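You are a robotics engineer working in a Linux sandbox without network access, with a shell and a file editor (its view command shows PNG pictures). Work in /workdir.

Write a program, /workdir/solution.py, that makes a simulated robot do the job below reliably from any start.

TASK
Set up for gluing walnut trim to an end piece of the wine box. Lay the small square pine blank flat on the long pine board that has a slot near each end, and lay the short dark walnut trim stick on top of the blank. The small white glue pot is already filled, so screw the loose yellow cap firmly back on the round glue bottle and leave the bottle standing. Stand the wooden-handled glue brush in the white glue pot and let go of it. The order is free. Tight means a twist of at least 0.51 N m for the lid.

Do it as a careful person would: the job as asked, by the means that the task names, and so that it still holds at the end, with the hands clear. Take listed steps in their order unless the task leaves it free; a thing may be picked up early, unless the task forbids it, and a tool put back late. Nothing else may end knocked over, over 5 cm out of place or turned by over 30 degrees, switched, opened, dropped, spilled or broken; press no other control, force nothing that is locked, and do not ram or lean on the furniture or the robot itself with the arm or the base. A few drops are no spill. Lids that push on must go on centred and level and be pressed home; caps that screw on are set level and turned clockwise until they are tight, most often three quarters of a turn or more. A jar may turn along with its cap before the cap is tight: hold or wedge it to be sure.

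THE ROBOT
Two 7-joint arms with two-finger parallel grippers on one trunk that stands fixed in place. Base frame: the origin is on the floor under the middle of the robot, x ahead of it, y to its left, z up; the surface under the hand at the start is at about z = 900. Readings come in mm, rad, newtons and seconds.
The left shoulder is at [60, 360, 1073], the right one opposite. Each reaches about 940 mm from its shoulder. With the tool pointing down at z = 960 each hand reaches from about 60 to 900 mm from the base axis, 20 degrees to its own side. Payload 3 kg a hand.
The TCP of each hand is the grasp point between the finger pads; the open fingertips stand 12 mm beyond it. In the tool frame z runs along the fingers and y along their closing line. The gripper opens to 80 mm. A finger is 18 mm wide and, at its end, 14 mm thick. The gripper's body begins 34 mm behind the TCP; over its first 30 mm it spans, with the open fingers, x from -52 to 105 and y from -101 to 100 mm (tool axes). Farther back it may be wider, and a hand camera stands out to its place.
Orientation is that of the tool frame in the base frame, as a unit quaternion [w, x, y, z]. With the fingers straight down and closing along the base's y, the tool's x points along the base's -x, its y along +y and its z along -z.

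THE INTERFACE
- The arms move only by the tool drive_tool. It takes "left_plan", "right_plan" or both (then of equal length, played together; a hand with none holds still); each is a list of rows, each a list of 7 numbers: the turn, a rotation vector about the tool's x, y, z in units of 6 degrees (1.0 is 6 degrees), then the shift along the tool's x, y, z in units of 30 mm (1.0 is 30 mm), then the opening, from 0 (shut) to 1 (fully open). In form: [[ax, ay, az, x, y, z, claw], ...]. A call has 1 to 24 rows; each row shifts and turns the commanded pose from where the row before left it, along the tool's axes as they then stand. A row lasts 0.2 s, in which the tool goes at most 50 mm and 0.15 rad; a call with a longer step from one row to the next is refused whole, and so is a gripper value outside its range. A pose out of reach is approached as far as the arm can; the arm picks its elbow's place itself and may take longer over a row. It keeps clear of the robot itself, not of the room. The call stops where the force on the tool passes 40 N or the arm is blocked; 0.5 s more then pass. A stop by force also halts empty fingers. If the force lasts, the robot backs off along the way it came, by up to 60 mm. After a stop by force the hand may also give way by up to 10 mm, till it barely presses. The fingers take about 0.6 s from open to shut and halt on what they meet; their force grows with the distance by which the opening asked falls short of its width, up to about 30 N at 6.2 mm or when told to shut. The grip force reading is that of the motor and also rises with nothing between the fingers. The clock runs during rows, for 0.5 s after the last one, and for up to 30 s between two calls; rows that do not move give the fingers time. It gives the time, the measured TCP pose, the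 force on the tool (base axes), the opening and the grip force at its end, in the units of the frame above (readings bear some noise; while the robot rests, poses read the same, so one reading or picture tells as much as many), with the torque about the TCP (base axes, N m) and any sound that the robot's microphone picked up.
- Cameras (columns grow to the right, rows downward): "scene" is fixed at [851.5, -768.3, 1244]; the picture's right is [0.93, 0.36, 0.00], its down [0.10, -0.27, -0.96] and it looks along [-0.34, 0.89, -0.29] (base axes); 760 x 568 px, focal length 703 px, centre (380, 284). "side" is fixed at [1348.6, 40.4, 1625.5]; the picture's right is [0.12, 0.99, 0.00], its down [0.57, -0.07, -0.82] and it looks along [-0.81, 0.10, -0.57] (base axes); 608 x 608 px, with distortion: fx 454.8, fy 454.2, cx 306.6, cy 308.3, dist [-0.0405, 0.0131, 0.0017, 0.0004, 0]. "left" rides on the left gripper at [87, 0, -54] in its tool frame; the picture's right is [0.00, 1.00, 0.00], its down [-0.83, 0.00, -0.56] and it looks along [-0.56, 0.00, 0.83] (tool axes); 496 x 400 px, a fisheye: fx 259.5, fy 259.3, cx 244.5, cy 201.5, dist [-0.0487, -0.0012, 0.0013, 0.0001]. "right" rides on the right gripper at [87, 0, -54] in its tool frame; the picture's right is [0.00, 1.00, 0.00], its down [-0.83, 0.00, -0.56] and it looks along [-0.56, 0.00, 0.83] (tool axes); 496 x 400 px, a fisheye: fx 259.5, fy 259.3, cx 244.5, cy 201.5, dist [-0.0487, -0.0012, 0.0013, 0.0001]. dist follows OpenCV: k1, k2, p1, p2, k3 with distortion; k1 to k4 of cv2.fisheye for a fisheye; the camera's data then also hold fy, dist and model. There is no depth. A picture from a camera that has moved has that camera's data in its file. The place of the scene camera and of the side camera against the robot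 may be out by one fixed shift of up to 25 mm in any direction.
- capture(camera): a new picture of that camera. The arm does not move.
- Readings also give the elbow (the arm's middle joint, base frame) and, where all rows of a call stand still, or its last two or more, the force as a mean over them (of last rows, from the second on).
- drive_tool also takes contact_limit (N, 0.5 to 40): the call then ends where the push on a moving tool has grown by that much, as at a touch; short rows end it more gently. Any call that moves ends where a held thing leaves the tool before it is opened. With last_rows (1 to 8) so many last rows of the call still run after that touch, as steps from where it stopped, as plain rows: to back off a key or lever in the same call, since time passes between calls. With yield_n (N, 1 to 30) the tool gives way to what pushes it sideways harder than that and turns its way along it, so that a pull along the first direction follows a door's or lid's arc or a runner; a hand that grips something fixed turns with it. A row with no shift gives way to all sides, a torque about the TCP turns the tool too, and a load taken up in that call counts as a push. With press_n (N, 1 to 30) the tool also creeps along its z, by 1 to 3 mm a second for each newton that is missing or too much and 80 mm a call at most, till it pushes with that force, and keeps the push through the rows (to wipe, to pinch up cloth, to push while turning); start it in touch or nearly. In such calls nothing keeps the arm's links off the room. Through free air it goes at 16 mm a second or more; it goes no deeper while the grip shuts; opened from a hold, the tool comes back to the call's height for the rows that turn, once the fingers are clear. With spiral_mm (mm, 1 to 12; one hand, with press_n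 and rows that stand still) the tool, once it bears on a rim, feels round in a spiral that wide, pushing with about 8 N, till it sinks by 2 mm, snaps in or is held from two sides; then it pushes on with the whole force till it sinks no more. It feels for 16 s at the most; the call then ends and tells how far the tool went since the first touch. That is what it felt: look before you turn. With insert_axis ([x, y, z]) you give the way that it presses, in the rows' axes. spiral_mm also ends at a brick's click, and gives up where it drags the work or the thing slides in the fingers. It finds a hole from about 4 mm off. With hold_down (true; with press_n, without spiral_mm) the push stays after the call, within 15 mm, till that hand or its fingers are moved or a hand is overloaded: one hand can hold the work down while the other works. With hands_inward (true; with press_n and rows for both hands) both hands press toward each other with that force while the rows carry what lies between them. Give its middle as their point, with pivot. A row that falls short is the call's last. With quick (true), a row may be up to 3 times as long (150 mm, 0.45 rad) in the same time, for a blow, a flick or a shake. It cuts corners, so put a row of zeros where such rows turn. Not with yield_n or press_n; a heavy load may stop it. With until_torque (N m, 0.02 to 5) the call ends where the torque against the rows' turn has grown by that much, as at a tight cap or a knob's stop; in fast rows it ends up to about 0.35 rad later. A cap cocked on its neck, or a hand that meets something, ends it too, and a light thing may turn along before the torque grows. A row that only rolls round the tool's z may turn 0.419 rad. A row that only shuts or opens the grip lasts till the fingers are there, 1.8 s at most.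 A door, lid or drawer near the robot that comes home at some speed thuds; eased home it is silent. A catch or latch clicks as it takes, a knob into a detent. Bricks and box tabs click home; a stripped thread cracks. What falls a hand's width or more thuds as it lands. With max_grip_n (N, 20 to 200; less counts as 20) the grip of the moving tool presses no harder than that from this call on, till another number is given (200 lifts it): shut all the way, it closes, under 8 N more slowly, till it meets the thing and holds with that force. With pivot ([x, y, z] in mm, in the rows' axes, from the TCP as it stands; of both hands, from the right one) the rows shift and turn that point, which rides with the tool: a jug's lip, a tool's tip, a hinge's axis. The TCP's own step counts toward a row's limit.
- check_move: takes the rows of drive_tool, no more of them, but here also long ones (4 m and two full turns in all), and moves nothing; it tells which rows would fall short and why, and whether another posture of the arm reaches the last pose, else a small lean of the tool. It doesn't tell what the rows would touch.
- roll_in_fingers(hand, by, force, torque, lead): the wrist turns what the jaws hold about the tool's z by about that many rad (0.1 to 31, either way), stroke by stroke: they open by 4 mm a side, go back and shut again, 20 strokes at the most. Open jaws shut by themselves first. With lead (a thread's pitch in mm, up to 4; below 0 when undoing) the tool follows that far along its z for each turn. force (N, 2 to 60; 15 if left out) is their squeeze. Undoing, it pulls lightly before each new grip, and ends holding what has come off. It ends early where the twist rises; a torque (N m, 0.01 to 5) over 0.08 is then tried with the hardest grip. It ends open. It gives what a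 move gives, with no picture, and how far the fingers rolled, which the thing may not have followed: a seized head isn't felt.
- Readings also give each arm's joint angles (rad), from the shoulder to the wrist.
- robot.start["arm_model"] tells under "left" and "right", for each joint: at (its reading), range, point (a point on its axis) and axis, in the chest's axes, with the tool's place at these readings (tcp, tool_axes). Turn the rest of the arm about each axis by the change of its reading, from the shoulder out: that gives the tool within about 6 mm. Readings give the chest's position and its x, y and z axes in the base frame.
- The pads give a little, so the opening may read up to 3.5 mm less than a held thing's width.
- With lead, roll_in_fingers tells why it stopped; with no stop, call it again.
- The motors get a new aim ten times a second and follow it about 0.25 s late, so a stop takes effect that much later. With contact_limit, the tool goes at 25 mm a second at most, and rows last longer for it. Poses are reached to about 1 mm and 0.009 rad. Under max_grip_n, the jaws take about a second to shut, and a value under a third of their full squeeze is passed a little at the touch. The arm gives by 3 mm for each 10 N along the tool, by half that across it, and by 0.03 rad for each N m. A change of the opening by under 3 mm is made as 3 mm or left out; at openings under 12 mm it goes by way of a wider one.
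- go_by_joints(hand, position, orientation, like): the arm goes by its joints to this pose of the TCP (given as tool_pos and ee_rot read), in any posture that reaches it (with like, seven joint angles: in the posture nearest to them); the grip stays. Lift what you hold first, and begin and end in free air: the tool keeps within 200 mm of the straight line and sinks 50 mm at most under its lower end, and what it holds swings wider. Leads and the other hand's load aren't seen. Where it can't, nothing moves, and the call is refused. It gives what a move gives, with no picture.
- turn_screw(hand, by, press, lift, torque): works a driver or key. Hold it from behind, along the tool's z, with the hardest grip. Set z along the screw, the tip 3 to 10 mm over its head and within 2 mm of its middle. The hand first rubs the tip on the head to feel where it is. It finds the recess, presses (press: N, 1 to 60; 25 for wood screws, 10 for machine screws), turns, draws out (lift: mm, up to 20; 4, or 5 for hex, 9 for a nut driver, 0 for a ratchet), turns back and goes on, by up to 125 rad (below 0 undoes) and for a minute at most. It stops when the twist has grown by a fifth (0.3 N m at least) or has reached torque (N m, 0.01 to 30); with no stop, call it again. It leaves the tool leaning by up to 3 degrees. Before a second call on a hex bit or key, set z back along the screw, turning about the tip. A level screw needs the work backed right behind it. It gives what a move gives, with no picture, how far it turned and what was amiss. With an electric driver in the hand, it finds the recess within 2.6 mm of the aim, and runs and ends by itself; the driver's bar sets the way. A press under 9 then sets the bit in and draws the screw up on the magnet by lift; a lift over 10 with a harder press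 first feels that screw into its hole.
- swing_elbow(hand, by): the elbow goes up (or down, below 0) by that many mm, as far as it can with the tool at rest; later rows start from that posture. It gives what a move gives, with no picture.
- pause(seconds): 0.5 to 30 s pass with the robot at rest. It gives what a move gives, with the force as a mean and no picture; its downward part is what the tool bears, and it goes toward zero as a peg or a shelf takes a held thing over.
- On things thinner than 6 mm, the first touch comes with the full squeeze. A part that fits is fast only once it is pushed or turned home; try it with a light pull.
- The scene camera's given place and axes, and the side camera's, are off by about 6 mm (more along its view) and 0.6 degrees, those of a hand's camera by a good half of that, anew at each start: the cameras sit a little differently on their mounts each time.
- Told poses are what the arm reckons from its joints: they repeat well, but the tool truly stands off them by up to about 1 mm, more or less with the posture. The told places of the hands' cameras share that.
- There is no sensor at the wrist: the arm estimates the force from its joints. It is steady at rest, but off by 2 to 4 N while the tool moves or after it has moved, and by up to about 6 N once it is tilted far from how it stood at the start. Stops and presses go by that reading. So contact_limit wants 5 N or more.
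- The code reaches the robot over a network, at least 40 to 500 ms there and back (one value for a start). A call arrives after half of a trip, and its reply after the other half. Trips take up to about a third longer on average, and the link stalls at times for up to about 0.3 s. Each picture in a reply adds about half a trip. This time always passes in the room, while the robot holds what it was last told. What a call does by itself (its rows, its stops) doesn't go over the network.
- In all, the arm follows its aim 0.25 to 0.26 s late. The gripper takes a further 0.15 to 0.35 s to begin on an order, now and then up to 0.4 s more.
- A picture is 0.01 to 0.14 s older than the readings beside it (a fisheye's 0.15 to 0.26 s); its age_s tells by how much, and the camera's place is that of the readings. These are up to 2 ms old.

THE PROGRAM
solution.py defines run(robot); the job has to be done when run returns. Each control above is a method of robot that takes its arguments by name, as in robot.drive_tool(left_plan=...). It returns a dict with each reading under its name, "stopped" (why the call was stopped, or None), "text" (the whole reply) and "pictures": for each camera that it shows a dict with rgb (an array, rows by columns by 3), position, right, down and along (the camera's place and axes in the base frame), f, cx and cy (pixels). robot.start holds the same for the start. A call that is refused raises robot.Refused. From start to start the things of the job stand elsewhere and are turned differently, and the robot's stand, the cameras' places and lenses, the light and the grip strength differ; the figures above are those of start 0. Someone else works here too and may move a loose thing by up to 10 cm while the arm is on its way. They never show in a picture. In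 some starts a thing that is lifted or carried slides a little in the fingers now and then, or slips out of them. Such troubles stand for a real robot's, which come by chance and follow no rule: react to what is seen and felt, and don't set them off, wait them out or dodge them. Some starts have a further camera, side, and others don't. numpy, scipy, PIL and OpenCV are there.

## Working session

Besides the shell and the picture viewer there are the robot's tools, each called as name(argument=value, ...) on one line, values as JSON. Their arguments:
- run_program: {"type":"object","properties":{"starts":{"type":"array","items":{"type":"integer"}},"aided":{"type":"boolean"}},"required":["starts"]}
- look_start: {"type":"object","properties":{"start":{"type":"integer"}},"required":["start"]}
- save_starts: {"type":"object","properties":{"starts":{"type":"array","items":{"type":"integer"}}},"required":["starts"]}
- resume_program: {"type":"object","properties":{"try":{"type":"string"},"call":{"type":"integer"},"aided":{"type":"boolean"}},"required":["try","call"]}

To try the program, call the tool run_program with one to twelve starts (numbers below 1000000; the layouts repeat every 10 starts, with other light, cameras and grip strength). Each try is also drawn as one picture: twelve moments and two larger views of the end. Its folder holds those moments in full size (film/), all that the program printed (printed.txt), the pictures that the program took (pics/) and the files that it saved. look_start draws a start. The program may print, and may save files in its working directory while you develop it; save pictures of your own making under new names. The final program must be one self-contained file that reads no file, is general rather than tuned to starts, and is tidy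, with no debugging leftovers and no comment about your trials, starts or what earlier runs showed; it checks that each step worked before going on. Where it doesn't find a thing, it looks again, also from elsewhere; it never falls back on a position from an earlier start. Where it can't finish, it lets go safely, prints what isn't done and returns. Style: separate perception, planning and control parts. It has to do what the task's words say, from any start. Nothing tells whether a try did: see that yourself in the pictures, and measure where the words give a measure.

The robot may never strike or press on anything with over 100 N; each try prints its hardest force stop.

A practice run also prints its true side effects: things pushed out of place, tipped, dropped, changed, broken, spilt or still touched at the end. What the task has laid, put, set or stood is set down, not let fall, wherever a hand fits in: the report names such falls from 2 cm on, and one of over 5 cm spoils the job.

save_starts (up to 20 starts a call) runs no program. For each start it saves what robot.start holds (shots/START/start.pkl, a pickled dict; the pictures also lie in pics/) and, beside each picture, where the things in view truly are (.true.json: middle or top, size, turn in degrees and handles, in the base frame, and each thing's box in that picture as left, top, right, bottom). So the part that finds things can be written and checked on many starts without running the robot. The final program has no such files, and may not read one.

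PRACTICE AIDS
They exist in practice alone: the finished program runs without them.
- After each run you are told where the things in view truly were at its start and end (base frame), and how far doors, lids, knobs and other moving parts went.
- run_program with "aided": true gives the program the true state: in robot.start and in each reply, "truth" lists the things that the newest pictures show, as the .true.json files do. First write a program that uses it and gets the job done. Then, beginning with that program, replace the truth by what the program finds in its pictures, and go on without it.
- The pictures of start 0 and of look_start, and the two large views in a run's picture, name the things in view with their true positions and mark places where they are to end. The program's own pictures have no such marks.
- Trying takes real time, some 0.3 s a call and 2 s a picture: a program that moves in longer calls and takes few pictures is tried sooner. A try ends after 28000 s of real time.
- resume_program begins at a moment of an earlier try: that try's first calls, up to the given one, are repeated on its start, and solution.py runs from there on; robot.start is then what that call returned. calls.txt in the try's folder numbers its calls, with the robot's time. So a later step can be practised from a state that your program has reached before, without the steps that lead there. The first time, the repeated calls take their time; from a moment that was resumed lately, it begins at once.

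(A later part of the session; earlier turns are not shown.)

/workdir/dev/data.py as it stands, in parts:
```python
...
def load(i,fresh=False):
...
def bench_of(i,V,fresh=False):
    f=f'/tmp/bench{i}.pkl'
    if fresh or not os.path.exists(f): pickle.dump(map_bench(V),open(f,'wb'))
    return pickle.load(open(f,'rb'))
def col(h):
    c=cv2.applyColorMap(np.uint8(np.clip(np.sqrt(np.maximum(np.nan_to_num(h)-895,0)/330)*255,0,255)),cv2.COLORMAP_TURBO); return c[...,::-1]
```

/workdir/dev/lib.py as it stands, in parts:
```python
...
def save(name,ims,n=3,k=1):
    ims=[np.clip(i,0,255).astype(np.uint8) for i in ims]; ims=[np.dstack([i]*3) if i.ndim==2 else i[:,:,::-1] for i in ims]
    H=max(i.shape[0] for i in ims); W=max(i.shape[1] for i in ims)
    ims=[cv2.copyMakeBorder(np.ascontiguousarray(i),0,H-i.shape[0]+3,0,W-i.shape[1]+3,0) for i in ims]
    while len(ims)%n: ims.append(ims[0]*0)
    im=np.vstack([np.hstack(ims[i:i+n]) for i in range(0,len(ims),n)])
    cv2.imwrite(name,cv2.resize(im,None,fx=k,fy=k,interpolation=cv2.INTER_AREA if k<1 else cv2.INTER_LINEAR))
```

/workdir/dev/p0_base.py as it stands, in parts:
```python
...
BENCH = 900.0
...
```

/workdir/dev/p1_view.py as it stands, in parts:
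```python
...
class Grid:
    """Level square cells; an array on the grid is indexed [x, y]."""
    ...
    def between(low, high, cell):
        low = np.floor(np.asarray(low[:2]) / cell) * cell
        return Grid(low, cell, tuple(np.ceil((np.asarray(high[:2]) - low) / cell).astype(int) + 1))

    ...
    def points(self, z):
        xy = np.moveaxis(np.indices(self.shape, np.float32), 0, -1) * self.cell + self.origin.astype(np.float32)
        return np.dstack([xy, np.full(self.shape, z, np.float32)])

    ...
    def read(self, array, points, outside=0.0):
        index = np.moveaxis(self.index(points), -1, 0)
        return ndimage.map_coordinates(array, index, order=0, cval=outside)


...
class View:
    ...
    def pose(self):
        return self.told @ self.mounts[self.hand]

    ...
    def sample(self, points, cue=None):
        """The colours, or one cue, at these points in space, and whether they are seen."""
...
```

```bash
cd /workdir/dev; cat p4_body.py p5_plan.py
```

```text
# ---------------------------------------------------------------- planning: the robot's body

def box_skin(low, high, spacing):
    """Points all over the faces of a box."""
    ticks = [np.linspace(a, b, int(np.ceil((b - a) / spacing)) + 1) for a, b in zip(low, high)]
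    points = np.array(list(itertools.product(*ticks)))
    return points[((points == low) | (points == high)).any(1)]


def with_radius(points, radius):
    return np.column_stack([points, np.full(len(points), float(radius))])


PALM = with_radius(np.vstack([
    box_skin([-20, -100, -50], [20, 100, -34], 22), box_skin([-30, -100, -100], [30, 100, -62], 30),
    box_skin([-52, -20, -82], [-32, 20, -46], 22), box_skin([80, -13, -76], [106, 13, -44], 16),
    box_skin([-22, -88, -150], [22, 88, -120], 45), np.linspace([30, 0, -90], [80, 0, -62], 4)]), 2)
FINGER = np.vstack([box_skin([-9, 0, -8], [9, 14, 12], 10), corners([-10, 8, -30], [10, 26, -20])])


def hand_balls(opening):
    """The gripper as balls (x, y, z, radius) in the tool frame."""
    finger = FINGER + [0, opening / 2, 0]
    return np.vstack([PALM, with_radius(finger, 0), with_radius(finger * [1, -1, 1], 0)])


class Arm:
    """Kinematics of one arm, for many postures at once, and its links as balls."""

    def __init__(self, model, chest):
        self.at = np.array(model["at"])
        self.low, self.high = np.array(model["range"]).T
        self.points = chest.carry(model["point"])
        self.axes = np.array([chest.R @ unit(axis) for axis in model["axis"]])
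        self.tool = chest @ Pose(np.array(model["tcp"]), Rotation.from_matrix(np.array(model["tool_axes"]).T).as_matrix())
        self.skews = np.array([np.cross(np.eye(3), axis) for axis in self.axes])
        self.shoulder = self.points[0]
        self.links, self.balls = self.link_balls()

    def link_balls(self):
        shoulder, _, upper, elbow, wrist, _, flange = self.points
        _, pitch, _, bend, twist, flex, _ = self.axes
        fore = twist * np.sign(twist @ (wrist - elbow))
        flex = flex * -np.sign(shoulder[1])
        back = -self.tool.R[:, 2]
        rods = [(0, shoulder - 330 * UP, shoulder - 120 * UP, 78),
                (1, shoulder - 65 * pitch, shoulder + 65 * pitch, 68),
                (2, shoulder, upper, 66),
                (3, elbow - 55 * bend, elbow + 55 * bend, 62),
                (4, wrist - 370 * fore, wrist - 240 * fore, 62),
                (5, wrist - 220 * fore + 40 * flex, wrist - 130 * fore + 85 * flex, 45),
                (5, wrist - 130 * fore + 85 * flex, wrist + 75 * flex, 50),
                (6, wrist - 10 * flex, wrist + 20 * flex, 54),
                (6, flange + 35 * back, flange + 150 * back, 52)]
        links, balls = [], []
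        for link, start, end, radius in rods:
            count = int(np.ceil(np.linalg.norm(end - start) / 45)) + 1
            links += [link] * count
            balls.append(with_radius(np.linspace(start, end, count), radius))
        return np.array(links), np.vstack(balls)

    def frames(self, postures):
        """How each link has turned and shifted since the model's posture."""
        turns = np.tile(np.eye(3), (len(postures), 8, 1, 1))
        shifts = np.zeros((len(postures), 8, 3))
        for i, (skew, point) in enumerate(zip(self.skews, self.points)):
            angle = (postures[:, i] - self.at[i])[:, None, None]
            turns[:, i + 1] = turns[:, i] @ (np.eye(3) + np.sin(angle) * skew + (1 - np.cos(angle)) * (skew @ skew))
            shifts[:, i + 1] = shifts[:, i] + (turns[:, i] - turns[:, i + 1]) @ point
        return turns, shifts

    def tools(self, turns, shifts):
        return turns[:, 7] @ self.tool.p + shifts[:, 7], turns[:, 7] @ self.tool.R

    def pose(self, posture):
        p, R = self.tools(*self.frames(posture[None]))
        return Pose(p[0], R[0])

    def link_centres(self, turns, shifts):
        return np.einsum("nkij,kj->nki", turns[:, self.links], self.balls[:, :3]) + shifts[:, self.links]

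    def slack(self, postures):
        """How far the joints are from their stops."""
        return np.minimum(postures - self.low, self.high - postures).min(-1)

    def solve(self, places, axes, postures, rounds, tidy=True):
        """Damped least squares towards tool poses; gives the postures and the error left.

        Without `tidy` the joints move as little as they can, as the robot's own do along a straight line."""
        middle, half = (self.low + self.high) / 2, (self.high - self.low) / 2
        for left in range(rounds, -1, -1):
            turns, shifts = self.frames(postures)
            p, R = self.tools(turns, shifts)
            twist = Rotation.from_matrix(axes @ R.transpose(0, 2, 1)).as_rotvec()
            error = np.hstack([(places - p) / 300, twist])
            if not left:
                return postures, 300 * np.linalg.norm(error, axis=1)
            spins = np.einsum("nkij,kj->nki", turns[:, :7], self.axes)
            levers = p[:, None] - np.einsum("nkij,kj->nki", turns[:, :7], self.points) - shifts[:, :7]
            jacobian = np.concatenate([np.cross(spins, levers) / 300, spins], 2)
            drift = (tidy and left > 3) * (-0.3 * ((postures - middle) / half) ** 5 - postures * [0, 0, 0.04, 0, 0, 0, 0])
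            wanted = error - np.einsum("nkj,nk->nj", jacobian, drift)
            normal = jacobian.transpose(0, 2, 1) @ jacobian + 0.002 * np.eye(6)
            step = (jacobian @ np.linalg.solve(normal, wanted[..., None]))[..., 0] + drift
            step *= np.minimum(1, 0.4 / (np.abs(step).max(1, keepdims=True) + 1e-9))
            postures = np.clip(postures + step, self.low + 0.04, self.high - 0.04)


STAND = with_radius(np.linspace([-190, 0, 760], [-190, 0, 1600], 21), 45)
# ---------------------------------------------------------------- planning: free space and motions

HAND_HULL = np.array([[0, 62, -68, 48], [0, -62, -68, 48], [-8, 0, -68, 52], [90, 0, -60, 26],
                      [0, 34, -10, 30], [0, -34, -10, 30]], float)
NO_LOAD = np.zeros((0, 4))
ROOMY = 30.0


class Space:
    """Distances to the bench, to its clutter and to the things of the job."""

    def __init__(self, bench=None, things=()):
        self.bench, self.things = bench, dict(things)
        if bench is not None:
            cells = bench.grid.points(BENCH)
            along = bench.front.local(cells)[..., 1]
            ends = along[bench.bare].min() - 30, along[bench.bare].max() + 30
            self.clutter = np.where((bench.depth(cells) > 0) & (along > ends[0]) & (along < ends[1]), bench.heights, BENCH)
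            for thing in self.things.values():
                self.clutter[thing.distance(cells + UP * (thing.foot[2] - BENCH)) < 25] = BENCH
            self.clutter = ndimage.grey_opening(self.clutter, (3, 3))
            levels = np.arange(BENCH + 5, TALLEST + 60, 10.0)
            self.field = ndimage.distance_transform_edt(self.clutter[..., None] < levels, (5, 5, 10)).astype(np.float32)

    def to_bench(self, points):
        if self.bench is None:
            return points[..., 2] - TALLEST + ROOMY
        above, before = points[..., 2] - BENCH, -self.bench.depth(points)
        outside = np.hypot(np.maximum(above, 0), np.maximum(before, 0))
        return np.minimum(outside + np.minimum(np.maximum(above, before), 0), points[..., 2] - 745)

    def to_clutter(self, points):
        if self.bench is None:
            return np.full(points.shape[:-1], np.inf)
        index = np.moveaxis(self.bench.grid.index(points), -1, 0)
        level = (points[..., 2] - BENCH - 5) / 10
        above = np.maximum(level - self.field.shape[2] + 1, 0) * 10
        return ndimage.map_coordinates(self.field, [*index, level], order=1, mode="nearest") - 5 + above

    def room(self, points, radii, touching=()):
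        """The least gap between balls and anything that stands on the bench."""
        gaps = self.to_clutter(points)
        for name, thing in self.things.items():
            if name not in touching:
                gaps = np.minimum(gaps, thing.distance(points))
        return (gaps - radii).min(-1)


@dataclass(frozen=True)
class Stop:
    """A pose that the tool goes to in a straight line, with this opening, this load and these contacts allowed."""
    pose: Pose
    opening: float = 80.0
    touching: tuple = ()
    load: np.ndarray = field(default_factory=lambda: NO_LOAD)


@dataclass
class Plan:
    """One way of doing a step: named stops for a hand, what is to be said against it, and what was chosen."""
    hand: str
    stops: dict
    cost: float = 0.0
    choice: tuple = ()
    postures: dict = None


def placed(balls, places, axes):
    return balls[:, :3] @ axes.transpose(0, 2, 1) + places[:, None]


def stacked(poses):
    return np.array([pose.p for pose in poses]), np.array([pose.R for pose in poses])


class Planner:
    """Tries plans against the arms' reach and the space, and finds routes between postures."""

    def __init__(self, arms):
        self.arms, self.space = arms, Space()
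        self.random = np.random.default_rng(0)

    def scatter(self, hand, posture, count, spread=1.0):
        arm = self.arms[hand]
        noise = self.random.normal(size=(count, 7)) * [0.6, 0.4, 0.6, 0.4, 1.3, 0.6, 1.5] * spread
        return np.clip(posture + noise, arm.low + 0.15, arm.high - 0.15)

    def body(self, hand, posture):
        """The whole arm as balls."""
        arm = self.arms[hand]
        frames = arm.frames(posture[None])
        centres = np.vstack([arm.link_centres(*frames)[0], placed(HAND_HULL, *arm.tools(*frames))[0]])
        return np.column_stack([centres, np.concatenate([arm.balls[:, 3], HAND_HULL[:, 3]])])

    def tool_room(self, places, axes, stop):
        """For each pose, the gap of the hand and its load to the things, and the hand's gap to the bench."""
        hand = hand_balls(stop.opening)
        balls = np.vstack([hand, stop.load])
        points = placed(balls, places, axes)
        to_bench = (self.space.to_bench(points[:, :len(hand)]) - hand[:, 3]).min(1)
        return self.space.room(points, balls[:, 3], stop.touching), to_bench

    def arm_room(self, hand, postures, others):
        """For each posture, the gap of the arm to the space, to its own base and to the balls `others`."""
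        arm = self.arms[hand]
        frames = arm.frames(postures)
        centres, radii = arm.link_centres(*frames), arm.balls[:, 3]
        upper, lower, wrist = arm.links >= 2, arm.links >= 3, arm.links >= 5
        room = np.minimum(self.space.room(centres[:, upper], radii[upper]),
                          (self.space.to_bench(centres[:, lower]) - radii[lower]).min(1))
        hull = placed(HAND_HULL, *arm.tools(*frames))

        def apart(mine, theirs, their_radii):
            points = np.hstack([centres[:, mine], hull])
            gaps = np.linalg.norm(points[:, :, None] - theirs[..., None, :, :], axis=-1) - their_radii
            return (gaps.min(2) - np.concatenate([radii[mine], HAND_HULL[:, 3]])).min(1)

        others = np.vstack([others, STAND])
        room = np.minimum(room, apart(lower, others[:, :3], others[:, 3]) - 10)
        return np.minimum(room, apart(wrist, centres[:, ~lower], radii[~lower]) - 10)

    def trace(self, plan):
        """The plan's poses, the index of each stop among them and the hand's least gap; None if it collides."""
        stops = list(plan.stops.values())
        poses, marks, least = [], [], np.inf
        for before, stop in zip([None] + stops, stops):
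            leg = before.pose.line_to(stop.pose, 30, 12) if before else [stop.pose]
            room, to_bench = self.tool_room(*stacked(poses[-1:] + leg), stop)
            if room.min() < 0 or to_bench.min() < -1:
                return None
            poses, least = poses + leg, min(least, room.min())
            marks.append(len(poses) - 1)
        return poses, marks, least

    def follow(self, hand, traced, posture, others, anew):
        """The traced plans that the arm can follow, each with its best postures."""
        arm, count = self.arms[hand], 10 if anew else 1
        length = max(len(poses) for _, poses, *_ in traced)
        tracks = [stacked(poses + poses[-1:] * (length - len(poses))) for _, poses, *_ in traced]
        places, axes = (np.array(part) for part in zip(*tracks))
        owner = np.repeat(np.arange(len(traced)), count)
        seeds = np.vstack([posture, self.scatter(hand, arm.at, count - 1)])
        ways = np.tile(seeds, (len(traced), 1))[:, None]
        rooms = np.array([least for *_, least in traced])[owner]
        for step in range(length):
            fresh = anew and step == 0
            now, error = arm.solve(places[owner, step], axes[owner, step], ways[:, -1], 40 if fresh else 4, fresh)
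            good = (error < 3) & (arm.slack(now) > 0.1) & (fresh | (np.abs(now - ways[:, -1]).max(1) < 0.6))
            room = self.arm_room(hand, now[good], others) - 8 if good.any() else np.zeros(0)
            rooms[good] = np.minimum(rooms[good], room)
            good &= rooms > 0
            owner, rooms, ways = owner[good], rooms[good], np.hstack([ways, now[:, None]])[good]
            if not good.any():
                return []
        costs = (0.25 * np.abs(ways[:, 1] - posture).max(1) + 4 * np.maximum(0.4 - arm.slack(ways[:, 1:]).min(1), 0)
                 + 2 * np.maximum(1 - rooms / ROOMY, 0) ** 2)
        plans = []
        for index in np.unique(owner):
            plan, _, marks, _ = traced[index]
            best = np.flatnonzero(owner == index)[costs[owner == index].argmin()]
            plans.append(replace(plan, cost=plan.cost + costs[best], postures=dict(zip(plan.stops, ways[best, 1:][marks]))))
        return plans

    def feasible(self, plans, postures, bodies, anew=True):
        """Yields the plans that work, the better ones first. With `anew` the arm may first change its posture."""
        def near(plan):
            shoulder = self.arms[plan.hand].shoulder
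            return all(np.linalg.norm(stop.pose.backed(207).p - shoulder) < 800 for stop in plan.stops.values())

        traces = ((plan, self.trace(plan)) for plan in sorted(filter(near, plans), key=lambda plan: plan.cost))
        traced = ((plan, *trace) for plan, trace in traces if trace)
        while batch := list(itertools.islice(traced, 32)):
            good = []
            for hand in HANDS:
                own = [entry for entry in batch if entry[0].hand == hand]
                good += self.follow(hand, own, postures[hand], bodies[other(hand)], anew) if own else []
            yield from sorted(good, key=lambda plan: plan.cost)

    def route(self, hand, start, goal, stop, others):
        """Postures to pass on the way from start to goal, keeping well clear of everything."""
        arm = self.arms[hand]

        def gaps(postures):
            room, to_bench = self.tool_room(*arm.tools(*arm.frames(postures)), replace(stop, touching=()))
            return np.minimum(np.minimum(room, to_bench), self.arm_room(hand, postures, others))

        ends = gaps(np.array([start, goal]))

        def clear(a, b):
            line = np.linspace(a, b, int(np.abs(b - a).max() / 0.09) + 2)
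            allowed = [gap - 3 + 60 * np.abs(line - end).max(1) for gap, end in zip(ends, (start, goal))]
            return (gaps(line) > np.minimum(np.minimum(*allowed), ROOMY + 10)).all()

        if clear(start, goal):
            return [goal]
        shares = self.random.random((300, 1))
        vias = self.scatter(hand, start + shares * (goal - start) - [0, 0.25, 0, 0, 0, 0, 0], 300, 0.7)
        vias = sorted(vias[gaps(vias) > 2 * ROOMY], key=lambda via: np.linalg.norm(via - start) + np.linalg.norm(via - goal))
        outward, inward = [], []
        for via in vias[:80]:
            out, back = clear(start, via), clear(via, goal)
            if out and back:
                return [via, goal]
            outward, inward = outward + [via] * int(out), inward + [via] * int(back)
        for first, second in itertools.product(outward[:10], inward[:10]):
            if clear(first, second):
                return [first, second, goal]
        return None
```

```bash
cd /workdir/dev; cat p6_rig.py p7_job.py s2.py; cat build.py lib.py data.py
```

```text
# ---------------------------------------------------------------- control

BRISK, STEADY, SLOW = 32.0, 14.0, 5.0


class Rig:
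    """The robot's calls, in terms of poses. Paces are in mm for each row."""

    def __init__(self, robot):
        self.robot, self.readings = robot, dict(robot.start)
        self.claws = {hand: min(1.0, self.width(hand) / 80) for hand in HANDS}
        self.mounts = {hand: Pose(np.zeros(3), np.eye(3)) for hand in HANDS}

    def call(self, control, **arguments):
        try:
            reply = getattr(self.robot, control)(**arguments)
        except self.robot.Refused as refusal:
            raise Trouble(f"{control} was refused: {refusal}") from refusal
        self.readings.update(reply)
        return reply

    def pose(self, hand):
        w, x, y, z = self.readings[hand + "_ee_rot"]
        return Pose(np.array(self.readings[hand + "_tool_pos"], float), Rotation.from_quat([x, y, z, w]).as_matrix())

    def posture(self, hand):
        return np.array(self.readings[hand + "_joint angles"], float)

    def width(self, hand):
        return float(self.readings[hand + "_width"])

    def rows(self, hand, poses):
        rows = []
        for before, after in zip([self.pose(hand)] + poses, poses):
            step = before.inverse() @ after
            spin = Rotation.from_matrix(step.R).as_rotvec() / np.radians(6)
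            rows.append([float(value) for value in (*spin, *step.p / 30, self.claws[hand])])
        return rows

    def drive(self, hand, poses, **options):
        """Runs the tool through closely spaced poses; tells why it was stopped, if it was."""
        rows = self.rows(hand, poses)
        for first in range(0, len(rows), 24):
            stopped = self.call("drive_tool", **{hand + "_plan": rows[first:first + 24]}, **options)["stopped"]
            if stopped:
                return stopped
        return None

    def move(self, hand, goal, pace=BRISK, within=4.0):
        """Goes straight to a pose through free air, and corrects until it is there."""
        for _ in range(4):
            stopped = self.drive(hand, self.pose(hand).line_to(goal, pace, min(8.0, pace / 2)))
            if stopped:
                raise Trouble(f"the {hand} hand was stopped: {stopped}")
            distance, angle = self.pose(hand).gap(goal)
            if distance <= within and angle <= max(within, 0.7):
                return
            pace = min(pace, STEADY)
        if distance > max(within, 2.5) or angle > max(within, 2):
            raise Trouble(f"the {hand} hand fell short by {distance:.0f} mm and {angle:.0f} degrees")

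    def jaws(self, hand, opening, rows=1):
        """Sets the opening (0 grips) and gives the width reached."""
        self.claws[hand] = min(1.0, opening / 80)
        self.drive(hand, [self.pose(hand)] * rows)
        return self.width(hand)

    def swing(self, hand, pose, posture):
        """Goes by the joints to a posture nearby."""
        x, y, z, w = Rotation.from_matrix(pose.R).as_quat().tolist()
        reply = self.call("go_by_joints", hand=hand, position=pose.p.tolist(), orientation=[w, x, y, z], like=posture.tolist())
        if reply["stopped"]:
            raise Trouble(f"the {hand} arm was stopped: {reply['stopped']}")

    def look(self, hand):
        self.call("pause", seconds=0.5)
        return View(hand, self.call("capture", camera=hand)["pictures"][hand], self.width(hand), self.mounts)
# ---------------------------------------------------------------- the job: moving about and looking

def eye_over(point, yaw, tilt=0.0, distance=0.0):
    """The tool's pose whose camera looks at a point from a distance, `tilt` away from straight down towards `yaw`."""
    pose = Pose.down(np.zeros(3), yaw, 34 - tilt)
    camera = pose @ CAMERA
    return pose.shifted(point - camera.p - camera.R[:, 2] * distance)


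class Worker:
    """Moves the arms along checked ways and keeps track of where things are."""

    def __init__(self, robot):
        self.rig = Rig(robot)
        chest = Pose(np.array(robot.start["chest position"], float), np.array(robot.start["chest axes"], float).T)
        self.arms = {hand: Arm(robot.start["arm_model"][hand], chest) for hand in HANDS}
        self.planner = Planner(self.arms)
        self.rests = {hand: self.rest_posture(hand) for hand in HANDS}
        self.views = []

    @property
    def things(self):
        return self.planner.space.things

    @property
    def bench(self):
        return self.planner.space.bench

    def rest_posture(self, hand):
        arm = self.arms[hand]
        outward = 50 * np.sign(arm.shoulder[1])
        pose = Pose.down(at_height(arm.shoulder + 380 * heading(outward), 1330), outward)
        return arm.solve(pose.p[None], pose.R[None], arm.at[None], 40)[0][0]

    def body(self, hand):
        return self.planner.body(hand, self.rig.posture(hand))

    def feasible(self, plans, bodies=None, anew=True):
        """The plans that work, with the other arm at rest unless its body is given."""
        bodies = {hand: self.planner.body(hand, self.rests[hand]) for hand in HANDS} | (bodies or {})
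        return self.planner.feasible(plans, {hand: self.rig.posture(hand) for hand in HANDS}, bodies, anew)

    def travel(self, hand, goal, load=NO_LOAD):
        """Brings the arm to a posture in short hops; tells whether there was a way."""
        arm = self.arms[hand]
        stop = Stop(None, self.rig.width(hand), load=load)
        for _ in range(4):
            start = self.rig.posture(hand)
            route = self.planner.route(hand, start, goal, stop, self.body(other(hand)))
            if route is None:
                return False
            hops = []
            for a, b in zip([start] + route, route):
                count = int((np.abs(b - a) / [0.7, 0.6, 0.7, 0.7, 1.0, 0.9, 2.0]).max()) + 1
                hops += list(np.linspace(a, b, count + 1)[1:])
            for done, hop in enumerate(hops, 1):
                self.rig.swing(hand, arm.pose(hop), hop)
                if done < len(hops) and np.abs(self.rig.posture(hand) - hop).max() > 0.3:
                    break
            else:
                return True
        return False

    def rest(self, hand):
        if np.abs(self.rig.posture(hand) - self.rests[hand]).max() > 0.3 and not self.travel(hand, self.rests[hand]):
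            raise Trouble(f"the {hand} arm finds no way to its rest")

    def begin(self, plans, busy=()):
        """Brings a hand to the first stop of the first plan that it finds a way to."""
        for plan in itertools.islice(plans, 8):
            if other(plan.hand) not in busy:
                self.rest(other(plan.hand))
            if self.travel(plan.hand, next(iter(plan.postures.values()))):
                return plan
        return None

    def survey_from(self, hand, eye, yaw):
        plans = [Plan(hand, {"eye": Stop(eye_over(eye, yaw + swing, tilt))}, abs(swing) / 60 + tilt / 30)
                 for swing in range(-135, 181, 45) for tilt in (0, 15)]
        if self.begin(self.feasible(plans)):
            self.views.append(self.rig.look(hand))

    def stations(self):
        """Places for survey pictures on a triangular lattice: (hand, eye, yaw)."""
        stations = []
        for row, column in itertools.product(range(-1, 5), range(-6, 7)):
            eye = np.array([50 + 170.0 * row, 200.0 * column + 100 * (row % 2), SURVEY_HEIGHT])
            hand = "left" if eye[1] >= 0 else "right"
            outward = (eye - self.arms[hand].shoulder)[:2]
            if 260 < np.linalg.norm(outward) < 770 and (row > 0 or abs(eye[1]) > 500):
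                yaw = bearing(outward) + (180 if np.linalg.norm(outward) > 600 else 90 * (column % 3 - 1))
                stations.append((hand, eye, yaw))
        return stations

    def visit(self, stations):
        for hand in HANDS:
            left = [station for station in stations if station[0] == hand]
            while left:
                here = self.rig.pose(hand).p
                self.survey_from(*left.pop(int(np.argmin([np.linalg.norm(eye - here) for _, eye, _ in left]))))
import pickle,time
def run(robot):
    w=Worker(robot); rig=w.rig; truth={}
    call=rig.call; pics=[]
    def logged(c,**a):
        t=time.time(); r=call(c,**a)
        for x in r.get('truth') or []:
            if 'centre' in x: truth[x['name']]=x
        if c=='go_by_joints':
            h=a['hand']; e=np.abs(rig.posture(h)-a['like']).max()
            if e>0.15: print(c,h,rig.readings['t'],round(time.time()-t,1),'dq',round(e,2),'dp',round(np.linalg.norm(rig.pose(h).p-a['position']),1))
        if c=='capture': pics.append((a['camera'],r['pictures'][a['camera']],rig.width(a['camera']),dict(truth)))
        return r
    rig.call=logged
    starts=[rig.pose(h).p for h in HANDS]
    for h in HANDS: rig.move(h,Pose(at_height(rig.pose(h).p,1300),rig.pose(h).R))
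    left=w.stations()
    due=[s for s in left if min(np.linalg.norm((s[1]-p)[:2]) for p in starts)<215]
    while due:
        left=[s for s in left if not any(s is d for d in due)]
        w.visit(due); calibrate(w.views,rig.mounts); b=map_bench(w.views)
        top=b.grid.points(BENCH)[b.bare]
        T=np.array([truth[n]['centre'] for n in('square pine blank','slotted pine board','short walnut trim','round glue bottle','lid','glue brush','glue pot') if n in truth])
        due=[s for s in left if np.linalg.norm((top-s[1])[:,:2],axis=1).min()<90 and (len(T)<7 or np.linalg.norm((T-s[1])[:,:2],axis=1).min()<330)]
        print('round',len(w.views),b.front.p,bearing(b.front.R[:,0]),len(due))
    n=len(pics)
    # close looks, above the true places
    things={k:Thing(k,at_height(truth[v]['centre'],BENCH),truth[v]['yaw']) for k,v in dict(blank='square pine blank',board='slotted pine board',trim='short walnut trim',bottle='round glue bottle',cap='lid',brush='glue brush',pot='glue pot').items() if v in truth}
    w.planner.space=Space(b,things)
    rng=np.random.default_rng(int(abs(starts[0][1])*10))
    for k,t in things.items():
        for H in (110,):
            y0=rng.uniform(0,360)
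            plans=[Plan(h,{'a':Stop(Pose.down(at_height(t.top,max(1130,t.top[2]+H+20)),y0+y,l)),'b':Stop(Pose.down(t.top+UP*(H if k!='bottle' else 60),y0+y,l),80,load=with_radius(PALM[:,:3],30))},y/100+abs(l)/20) for h in HANDS for y in range(0,360,45) for l in (0,-20,20)]
            p=w.begin(w.feasible(plans))
            if p is None: print('no look',k); continue
            rig.look(p.hand); rig.move(p.hand,p.stops['b'].pose,STEADY); print(k,'dq',np.abs(rig.posture(p.hand)-p.postures['b']).max().round(2)); rig.look(p.hand); rig.move(p.hand,p.stops['a'].pose)
    pickle.dump((robot.start,pics,n),open('survey.pkl','wb'))
import sys,glob,os
os.chdir(os.path.dirname(os.path.abspath(__file__)))
def source(extra=()):
    return '\n\n'.join(open(f).read().strip('\n')+'\n' for f in sorted(glob.glob('p[0-9]*.py'))+list(extra))
if __name__=='__main__':
    open('../solution.py','w').write(source(sys.argv[1:]))
import os,glob,pickle,time,sys
_d=os.path.dirname(os.path.abspath(__file__))
for _f in sorted(glob.glob(_d+'/p[0-9]*.py')): exec(compile(open(_f).read(),_f,'exec'))
np.set_printoptions(precision=1,suppress=True,linewidth=170)
def save(name,ims,n=3,k=1):
    ims=[np.clip(i,0,255).astype(np.uint8) for i in ims]; ims=[np.dstack([i]*3) if i.ndim==2 else i[:,:,::-1] for i in ims]
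    H=max(i.shape[0] for i in ims); W=max(i.shape[1] for i in ims)
    ims=[cv2.copyMakeBorder(np.ascontiguousarray(i),0,H-i.shape[0]+3,0,W-i.shape[1]+3,0) for i in ims]
    while len(ims)%n: ims.append(ims[0]*0)
    im=np.vstack([np.hstack(ims[i:i+n]) for i in range(0,len(ims),n)])
    cv2.imwrite(name,cv2.resize(im,None,fx=k,fy=k,interpolation=cv2.INTER_AREA if k<1 else cv2.INTER_LINEAR))
from lib import *
NAMES=dict(blank='square pine blank',board='slotted pine board',trim='short walnut trim',bottle='round glue bottle',cap='lid',brush='glue brush',pot='glue pot')
RUNS=sorted(glob.glob('/workdir/runs/01[01]_start*/survey.pkl'))
def truths(truth):
    return {k:Thing(k,np.array(truth[v]['centre'])-UP*SIZES[k][2]/2+UP*(0.5 if k=='brush' else 0),truth[v]['yaw']) for k,v in NAMES.items() if v in truth}
def load(i,fresh=False):
    st,pics,n=pickle.load(open(RUNS[i],'rb'))
    M={h:Pose(np.zeros(3),np.eye(3)) for h in HANDS}
    V=[View(h,p,w,M) for h,p,w,t in pics]
    f=f'/tmp/cal{i}.pkl'
    if fresh or not os.path.exists(f):
        calibrate(V[:n],M); calibrate(V[:n],M); pickle.dump({h:(m.p,m.R) for h,m in M.items()},open(f,'wb'))
    M.update({h:Pose(*v) for h,v in pickle.load(open(f,'rb')).items()})
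    return st,V[:n],V[n:],truths(pics[-1][3])
def bench_of(i,V,fresh=False):
    f=f'/tmp/bench{i}.pkl'
    if fresh or not os.path.exists(f): pickle.dump(map_bench(V),open(f,'wb'))
    return pickle.load(open(f,'rb'))
def col(h):
    c=cv2.applyColorMap(np.uint8(np.clip(np.sqrt(np.maximum(np.nan_to_num(h)-895,0)/330)*255,0,255)),cv2.COLORMAP_TURBO); return c[...,::-1]
```

```bash
cd /workdir; ls; ls shots | head -30; ls shots/0 shots/0/pics; cat mm.py; cat lst.py; cat dev/e4.py dev/e5.py dev/e2.py dev/xl.py
```

```text
crop.py
dev
lst.py
mm.py
mont.py
pics
runs
shots
solution.py
start0
0
1
10
11
12
13
14
15
16
17
18
19
2
3
4
5
6
7
8
9
shots/0:
pics
start.pkl

shots/0/pics:
000_left.json
000_left.png
000_left.true.json
000_right.json
000_right.png
000_right.true.json
000_scene.json
000_scene.png
000_scene.true.json
000_side.json
000_side.png
000_side.true.json
import sys,cv2,numpy as np,glob
# usage: mm.py out ncols scale files...
out,n,k=sys.argv[1],int(sys.argv[2]),float(sys.argv[3])
ims=[]
for f in sys.argv[4:]:
    im=cv2.imread(f); im=cv2.resize(im,None,fx=k,fy=k,interpolation=cv2.INTER_CUBIC if k>1 else cv2.INTER_AREA)
    cv2.putText(im,f.split('/')[-1][:-4],(5,16),0,0.5,(0,255,0),1); ims.append(im)
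H=max(i.shape[0] for i in ims); W=max(i.shape[1] for i in ims)
ims=[cv2.copyMakeBorder(i,0,H-i.shape[0],0,W-i.shape[1],0) for i in ims]
while len(ims)%n: ims.append(ims[0]*0)
cv2.imwrite(out,np.vstack([np.hstack(ims[i:i+n]) for i in range(0,len(ims),n)]))
import json,glob,pickle,sys
for s in range(20):
    T={}
    for f in glob.glob(f'shots/{s}/pics/*.true.json'):
        for t in json.load(open(f))['things']:
            if 'centre' in t: T[(t['name'],tuple(t['centre']))]=t
    st=pickle.load(open(f'shots/{s}/start.pkl','rb'))
    print('---',s,list(st['pictures']),st['left_tool_pos'],st['right_tool_pos'],st['chest position'],st['pictures']['scene']['position'],st['pictures']['scene']['rgb'].shape,st['pictures']['left']['rgb'].shape,st['pictures']['left']['f'])
    if s<11:
      for k,t in sorted(T.items()):
        if 'wafer' in k[0]: continue
        print('  ',t['name'],t['centre'],t.get('size'),t.get('yaw'),t.get('tilt'),{k:v for k,v in t.items() if k not in ('name','centre','size','yaw','tilt','foot_top_z','box')})
def run(robot):
    x=X(robot); h='right'; A=Arm(robot.start['arm_model'][h],np.array(robot.start['chest position']))
    def tr(cams=(h,)):
        for c in cams: x.cap(c)
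        print('    ',[(x.truth[n]['centre'],x.truth[n]['yaw'],x.truth[n]['tilt']) for n in('square pine blank','slotted pine board')])
    b=x.at('square pine blank'); yaw=x.truth['square pine blank']['yaw']; EDGE=470
    R=down(yaw)
    x.go(h,b+[15,-40,130],R,claw=0.55)
    for k in range(3):
        tr(); b=x.at('square pine blank'); yaw=x.truth['square pine blank']['yaw']; R=down(yaw)
        g=b+hd(yaw)*15; g[2]=(980,940,936)[k]
        x.go(h,g,R)
    P,Q=x.pose(h)
    rep=x.note(robot.drive_tool(**{h+'_plan':[[0,0,0,0,0,0,0.55]]*5},press_n=7)); x.say(h,'press',P,Q,rep); tr()
    P,Q=x.pose(h)
    goal=np.array([EDGE+45-28+15,-100,P[2]])
    rep=x.go(h,goal,down(0),step=10,turn=0.05,press_n=7); tr()
    x.go(h,goal+[0,0,100],down(0),claw=0.6); tr()
    b=x.at('square pine blank')
    for sgn in (1,-1):
        R=frame(hd(0),hd(90)*sgn); print(sgn,A.best(b+[-100,0,0],R)[:3])
    R=frame(hd(0),hd(-90))
    q=A.best(b+[-120,0,0],R)[0]
    x.go(h,goal+[-80,0,200],down(0))
    x.joints(h,b+[-120,0,150],R,like=q)
    x.go(h,b+[-120,0,0],R); tr((h,'scene'))
    g=b+[-45+8,0,0]
    x.go(h,g,R,step=6); x.grip(h,0); tr((h,'scene'))
    far=b+[45,0,-9]; farT=R.T@(far-g)
    x.go(h,g+[0,0,8],R,step=10); tr()
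    def pose(far,head,tilt):
        Q=rot(UP,head)@rot([0,1,0],tilt)@R; return far-Q@farT,Q
    for t in (15,30,45): x.go(h,*pose(far+[0,0,10+t/2],0,t))
    tr((h,'scene'))
    bd=x.at('slotted pine board'); head=x.truth['slotted pine board']['yaw']-90
    f=bd+hd(head)*40; f[2]=918
    x.go(h,*pose(f+[0,0,15],head,45)); tr((h,'scene'))
    x.go(h,*pose(f+[0,0,1],head,38),step=5); tr((h,'scene'))
    P,Q=x.pose(h); lo=Q[:,1]*np.sign(-Q[2,1])
    w=x.last[h+'_width']
    # open while the lower finger stays
    x.grip(h,0.4); tr((h,'scene'))
    x.go(h,P-lo*10,Q,claw=0.7); tr()
    x.go(h,P-lo*22,Q,claw=1); tr((h,'scene'))
    P,Q=x.pose(h); tip=P+lo*40+Q[:,2]*12; tipT=Q.T@(tip-P); print('tip',tip)
    for t,z,back in ((45,945,3),(55,935,8),(60,928,12),(60,928,30)):
        Q=pose(f,head,t)[1]; T=tip-hd(head)*back; T[2]=z
        x.go(h,T-Q@tipT,Q,step=5); tr((h,'scene'))
    P,Q=x.pose(h); x.go(h,P+[0,0,100],Q); tr((h,'scene'))
def run(robot):
    x=X(robot); A=Arm(robot.start['arm_model']['right'],np.array(robot.start['chest position']))
    OFF=0 if robot.start['left_tool_pos'][1]>350 else 4
    def tr():
        x.cap('left'); print('    ',[(x.truth[n]['centre'],x.truth[n]['yaw'],x.truth[n]['tilt']) for n in('lid','round glue bottle')])
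    def mz(n=4):
        m=[x.note(robot.pause(seconds=0.5)) for i in range(n)]
        print('     Mz',[r['left_moment'][2] for r in m],[r['right_moment'][2] for r in m],m[-1]['left_mean force'],m[-1]['right_mean force'],'q7',m[-1]['left_joint angles'][6])
    bot=x.at('round glue bottle')
    H=frame(hd(5),UP); g=np.array([bot[0],bot[1],975])-hd(5)*2
    q=A.best(g,H)[0]
    x.joints('right',g-hd(5)*110+[0,0,120],H,like=q)
    x.go('right',g-hd(5)*80,H); x.cap('right'); bot=x.at('round glue bottle'); g=np.array([bot[0],bot[1],975])-hd(5)*2
    x.go('right',g,H,step=8); x.grip('right',0); x.cap('right'); print(x.last['right_grasp_force'])
    lid=x.at('lid'); R=down(0)
    x.go('left',[lid[0],lid[1],960],R,claw=0.8); tr(); lid=x.at('lid')
    x.go('left',[lid[0],lid[1],917],R)
    x.grip('left',0); tr(); print(x.last['left_grasp_force']); bot=x.at('round glue bottle')
    x.go('left',[lid[0],lid[1],1110],R)
    R=down(100)
    x.go('left',[bot[0]+OFF,bot[1],1100],R); tr(); mz()
    rep=x.go('left',[bot[0]+OFF,bot[1],1071],R,step=2,contact_limit=10); tr(); x.cap('right'); x.cap('scene')
    for k in range(16):
        P,Q=x.pose('left')
        rep=x.note(robot.drive_tool(left_plan=[[0,0,1.5 if k<5 else 0.5,0,0,0,0]]*4,press_n=8)); x.say('left','turn',P,Q,rep); tr()
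        if k>=4: mz()
        if 'sound' in rep['text'] or 'crack' in rep['text']: print(rep['text'][-300:])
        if rep['stopped']: break
    x.grip('left',0.8); P,Q=x.pose('left'); x.go('left',P+[0,0,50],Q); tr(); x.cap('scene')
def run(robot):
    x=X(robot)
    ANG=50 if robot.start['left_tool_pos'][1]>350 else 89
    b=x.at('glue brush'); pot=x.at('glue pot'); yaw=x.truth['glue brush']['yaw']
    d=hd(yaw); g=b-d*25; g[2]=912.5
    R=down(yaw+180,35)   # camera on the bristle side
    print(R)
    x.joints('left',g+[0,0,100],R)
    x.go('left',g+[0,0,30],R,claw=0.5); x.cap('left')
    x.go('left',g,R,contact_limit=8)
    x.grip('left',0); x.cap('left')
    x.go('left',g+[0,0,150],R); x.cap('left'); print(x.truth['glue brush'])
    tip=b+d*80; tipT=R.T@(tip-g)
    Q=rot(np.cross(UP,d),ANG)@R
    aim=pot.copy(); aim[2]=904+3+9*np.cos(np.radians(ANG))/2
    if ANG<80: aim+=d*8
    P=aim-Q@tipT
    x.go('left',P+[0,0,70],Q); x.cap('left'); print(x.truth['glue brush'])
    x.go('left',P,Q,step=10); x.cap('left'); x.cap('side'); print(x.truth['glue brush'])
    x.grip('left',0.3); x.cap('left'); print(x.truth['glue brush'])
    x.grip('left',0.6); 
    x.go('left',P-Q[:,2]*50,Q,step=15); x.cap('left'); print(x.truth['glue brush'])
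    robot.pause(seconds=10); x.cap('left'); x.cap('side'); print(x.truth['glue brush'],x.truth['glue pot'])
import numpy as np, cv2, time, pickle
from scipy.spatial.transform import Rotation as Rot
np.set_printoptions(precision=1, suppress=True, linewidth=160)
def unit(v):
    v=np.asarray(v,float); return v/np.linalg.norm(v)
def q2R(q): return Rot.from_quat([q[1],q[2],q[3],q[0]]).as_matrix()
def R2q(R):
    x,y,z,w=Rot.from_matrix(R).as_quat(); return [w,x,y,z]
def frame(z,x):
    z=unit(z); x=np.asarray(x,float); x=unit(x-z*(x@z)); return np.column_stack([x,np.cross(z,x),z])
def hd(deg): return np.array([np.cos(np.radians(deg)),np.sin(np.radians(deg)),0.])
UP=np.array([0,0,1.])
def rot(axis,deg): return Rot.from_rotvec(unit(axis)*np.radians(deg)).as_matrix()
def down(yaw,pitch=0):
    """fingers down, camera on the side opposite to yaw; pitch>0 leans fingers toward the camera side"""
    R=frame(-UP,-hd(yaw)); return R@rot([0,1,0],pitch)
class X:
    def __init__(s,robot):
        s.r=robot; s.last=robot.start; s.claw={h:min(1,robot.start[h+'_width']/80) for h in('left','right')}
        s.truth={}; s.note(robot.start)
    def note(s,rep):
        s.last={**s.last,**rep}
        for t in rep.get('truth',[]) or []:
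            if isinstance(t,dict) and 'centre' in t: s.truth[t['name']]=t
        return rep
    def pose(s,h): return np.array(s.last[h+'_tool_pos'],float),q2R(s.last[h+'_ee_rot'])
    def rows(s,h,way,claw=None,step=40,turn=0.14,n=None,start=None):
        p,R=start or s.pose(h); out=[]
        if claw is not None: s.claw[h]=claw
        for P,Q in way:
            P=np.asarray(P,float); rv=Rot.from_matrix(R.T@Q).as_rotvec()
            k=n or max(1,int(np.ceil(max(np.linalg.norm(P-p)/step,np.linalg.norm(rv)/turn))))
            d=(P-p)/k
            for i in range(k):
                out.append([*(rv/k/np.radians(6)),*(R.T@d/30),s.claw[h]]); R=R@Rot.from_rotvec(rv/k).as_matrix()
            p=P
        return [[float(v) for v in r] for r in out]
    def go(s,h,P,Q=None,claw=None,step=40,turn=0.14,show=False,**kw):
        if Q is None: Q=s.pose(h)[1]
        rows=s.rows(h,[(P,Q)],claw,step,turn)
        for i in range(0,len(rows),24):
            rep=s.note(s.r.drive_tool(**{h+'_plan':rows[i:i+24]},**kw))
            if rep['stopped']: break
        s.say(h,'go',P,Q,rep)
        if show: print(rep['text'])
        return rep
    def say(s,h,tag,P,Q,rep):
        p,R=s.pose(h)
        print(f"{tag} {h} t={s.last['t']} p={p} err={p-np.asarray(P)} F={s.last[h+'_ft_force']} w={s.last[h+'_width']} {(rep['stopped'] or '')[:90]}")
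    def grip(s,h,claw,n=1,**kw):
        s.claw[h]=claw; P,Q=s.pose(h)
        rep=s.note(s.r.drive_tool(**{h+'_plan':[[0,0,0,0,0,0,claw]]*n},**kw)); s.say(h,'grip',P,Q,rep); return rep
    def joints(s,h,P,Q,like=None):
        kw={} if like is None else {'like':[float(v) for v in like]}
        rep=s.note(s.r.go_by_joints(hand=h,position=[float(v) for v in P],orientation=[float(v) for v in R2q(Q)],**kw)); s.say(h,'joints',P,Q,rep); print('   q',s.last[h+'_joint angles']); return rep
    def cap(s,c): return s.note(s.r.capture(camera=c))['pictures'][c]
    def at(s,name): return np.array(s.truth[name]['centre'],float)
```

View /workdir/start0/pics/000_scene.png

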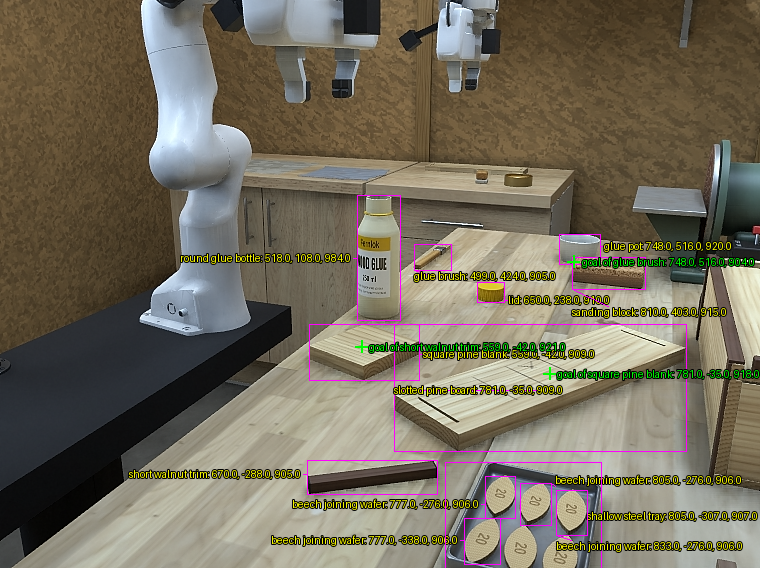

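```bash
cd /workdir/dev; cat /tmp/t.py; echo ------; cat /tmp/t2.py; ls /tmp/*.pkl; python3 ../lst.py 2>/dev/null | sed -n 1,40p | cut -c1-200
```

```text
import sys; sys.path.insert(0,'/workdir/dev')
from data import *
def err(f,t):
    return f"{np.linalg.norm((f.foot-t.foot)[:2]):.1f}/{0 if t.name in ROUND else wrap(f.yaw-t.yaw,360 if t.name=='brush' else 180):.0f}"
t0=time.time()
for i in range(10):
    st,V,C,T=load(i); E=np.array([v.pose.p for v in V]); g=Grid.between(E.min(0)-[120,200,0],E.max(0)+250,2.5); out=[]
    for k,t in T.items():
        c=candidates(V,k,g,BENCH,6); f=sorted([fit(V,x) for x in c],key=lambda x:-x.score)
        tr=[x for x in f if np.linalg.norm(x.foot-t.foot)<8]; fa=[x for x in f if np.linalg.norm(x.foot-t.foot)>=8]
        out.append(f"{k} {err(tr[0],t)+' %.2f'%tr[0].score if tr else 'MISS'}|{fa[0].score if fa else 0:.2f}")
    print(i,' '.join(out),round(time.time()-t0),flush=True)
------
import sys; sys.path.insert(0,'/workdir/dev')
from data import *
def err(f,t):
    return f"{np.linalg.norm((f.foot-t.foot)[:2]):.1f}"
ims=[]
for i in range(10):
    st,V,C,T=load(i)
    for lvl in (0,1):
      out=[]
      for k,t in T.items():
        vs=[v for v in C[lvl::2] if np.linalg.norm(((v.told@CAMERA.inverse()).p-t.foot)[:2])<12]
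        if not vs: continue
        v=vs[:1]; g=Grid.around(t.foot,130,2.5)
        c=candidates(v,k,g,BENCH,5); f=sorted([fit(v,x) for x in c],key=lambda x:-x.score)
        tr=[x for x in f if np.linalg.norm(x.foot-t.foot)<8]; fa=[x for x in f if np.linalg.norm(x.foot-t.foot)>=8]
        out.append(f"{k} {err(tr[0],t)+' %.2f'%tr[0].score if tr else 'MISS'}|{fa[0].score if fa else 0:.2f}")
        if fa and fa[0].score>0.62 or not tr or tr[0].score<0.7:
            g=Grid.around(t.foot,200,1.5); im=v[0].sample(g.points(t.top[2]))[0]
            for x,c in ((fa[:1],(255,0,0)),(tr[:1],(0,0,255))):
                for x in x:
                    for e in OUTLINES[k]:
                        for p in g.index(x.frame.carry(e.points)): cv2.circle(im,(int(p[1]),int(p[0])),1,c,-1)
            cv2.putText(im,f'{i} '+out[-1],(2,14),0,0.5,(0,255,0)); ims.append(im)
      print(i,' '.join(out),flush=True)
save('/tmp/a.png',ims[:28],7)
/tmp/bench0.pkl
/tmp/bench1.pkl
/tmp/bench2.pkl
/tmp/bench3.pkl
/tmp/bench4.pkl
/tmp/bench5.pkl
/tmp/bench6.pkl
/tmp/bench7.pkl
/tmp/bench8.pkl
/tmp/bench9.pkl
/tmp/cal0.pkl
/tmp/cal1.pkl
/tmp/cal2.pkl
/tmp/cal3.pkl
/tmp/cal4.pkl
/tmp/cal5.pkl
/tmp/cal6.pkl
/tmp/cal7.pkl
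/tmp/cal8.pkl
/tmp/cal9.pkl
```

```bash
cd /workdir/dev; cat > /tmp/m.py <<'E'
import sys; sys.path.insert(0,'/workdir/dev')
from data import *
ims=[]
for i in range(10):
    st,V,C,T=load(i); b=bench_of(i,V)
    g=Grid.between([-200,-800],[1250,1000],5.0)
    P=g.points(BENCH)
    tot=np.zeros((*g.shape,3));W=np.zeros(g.shape)
    for v in V:
        rgb,seen=v.sample(P); r=v.pose.p-P; w=seen*(r[...,2]*200/(r**2).sum(-1))**10
        tot+=rgb*w[...,None]; W+=w
    im=tot/np.maximum(W,1e-30)[...,None]
    h=b.grid.read(b.heights,P,1225)
    ims+=[im[::-1,::-1],col(h)[::-1,::-1]]
save('/tmp/a.png',ims,4,1.0)
E
python3 /tmp/m.py
```

```text
(no output)
```

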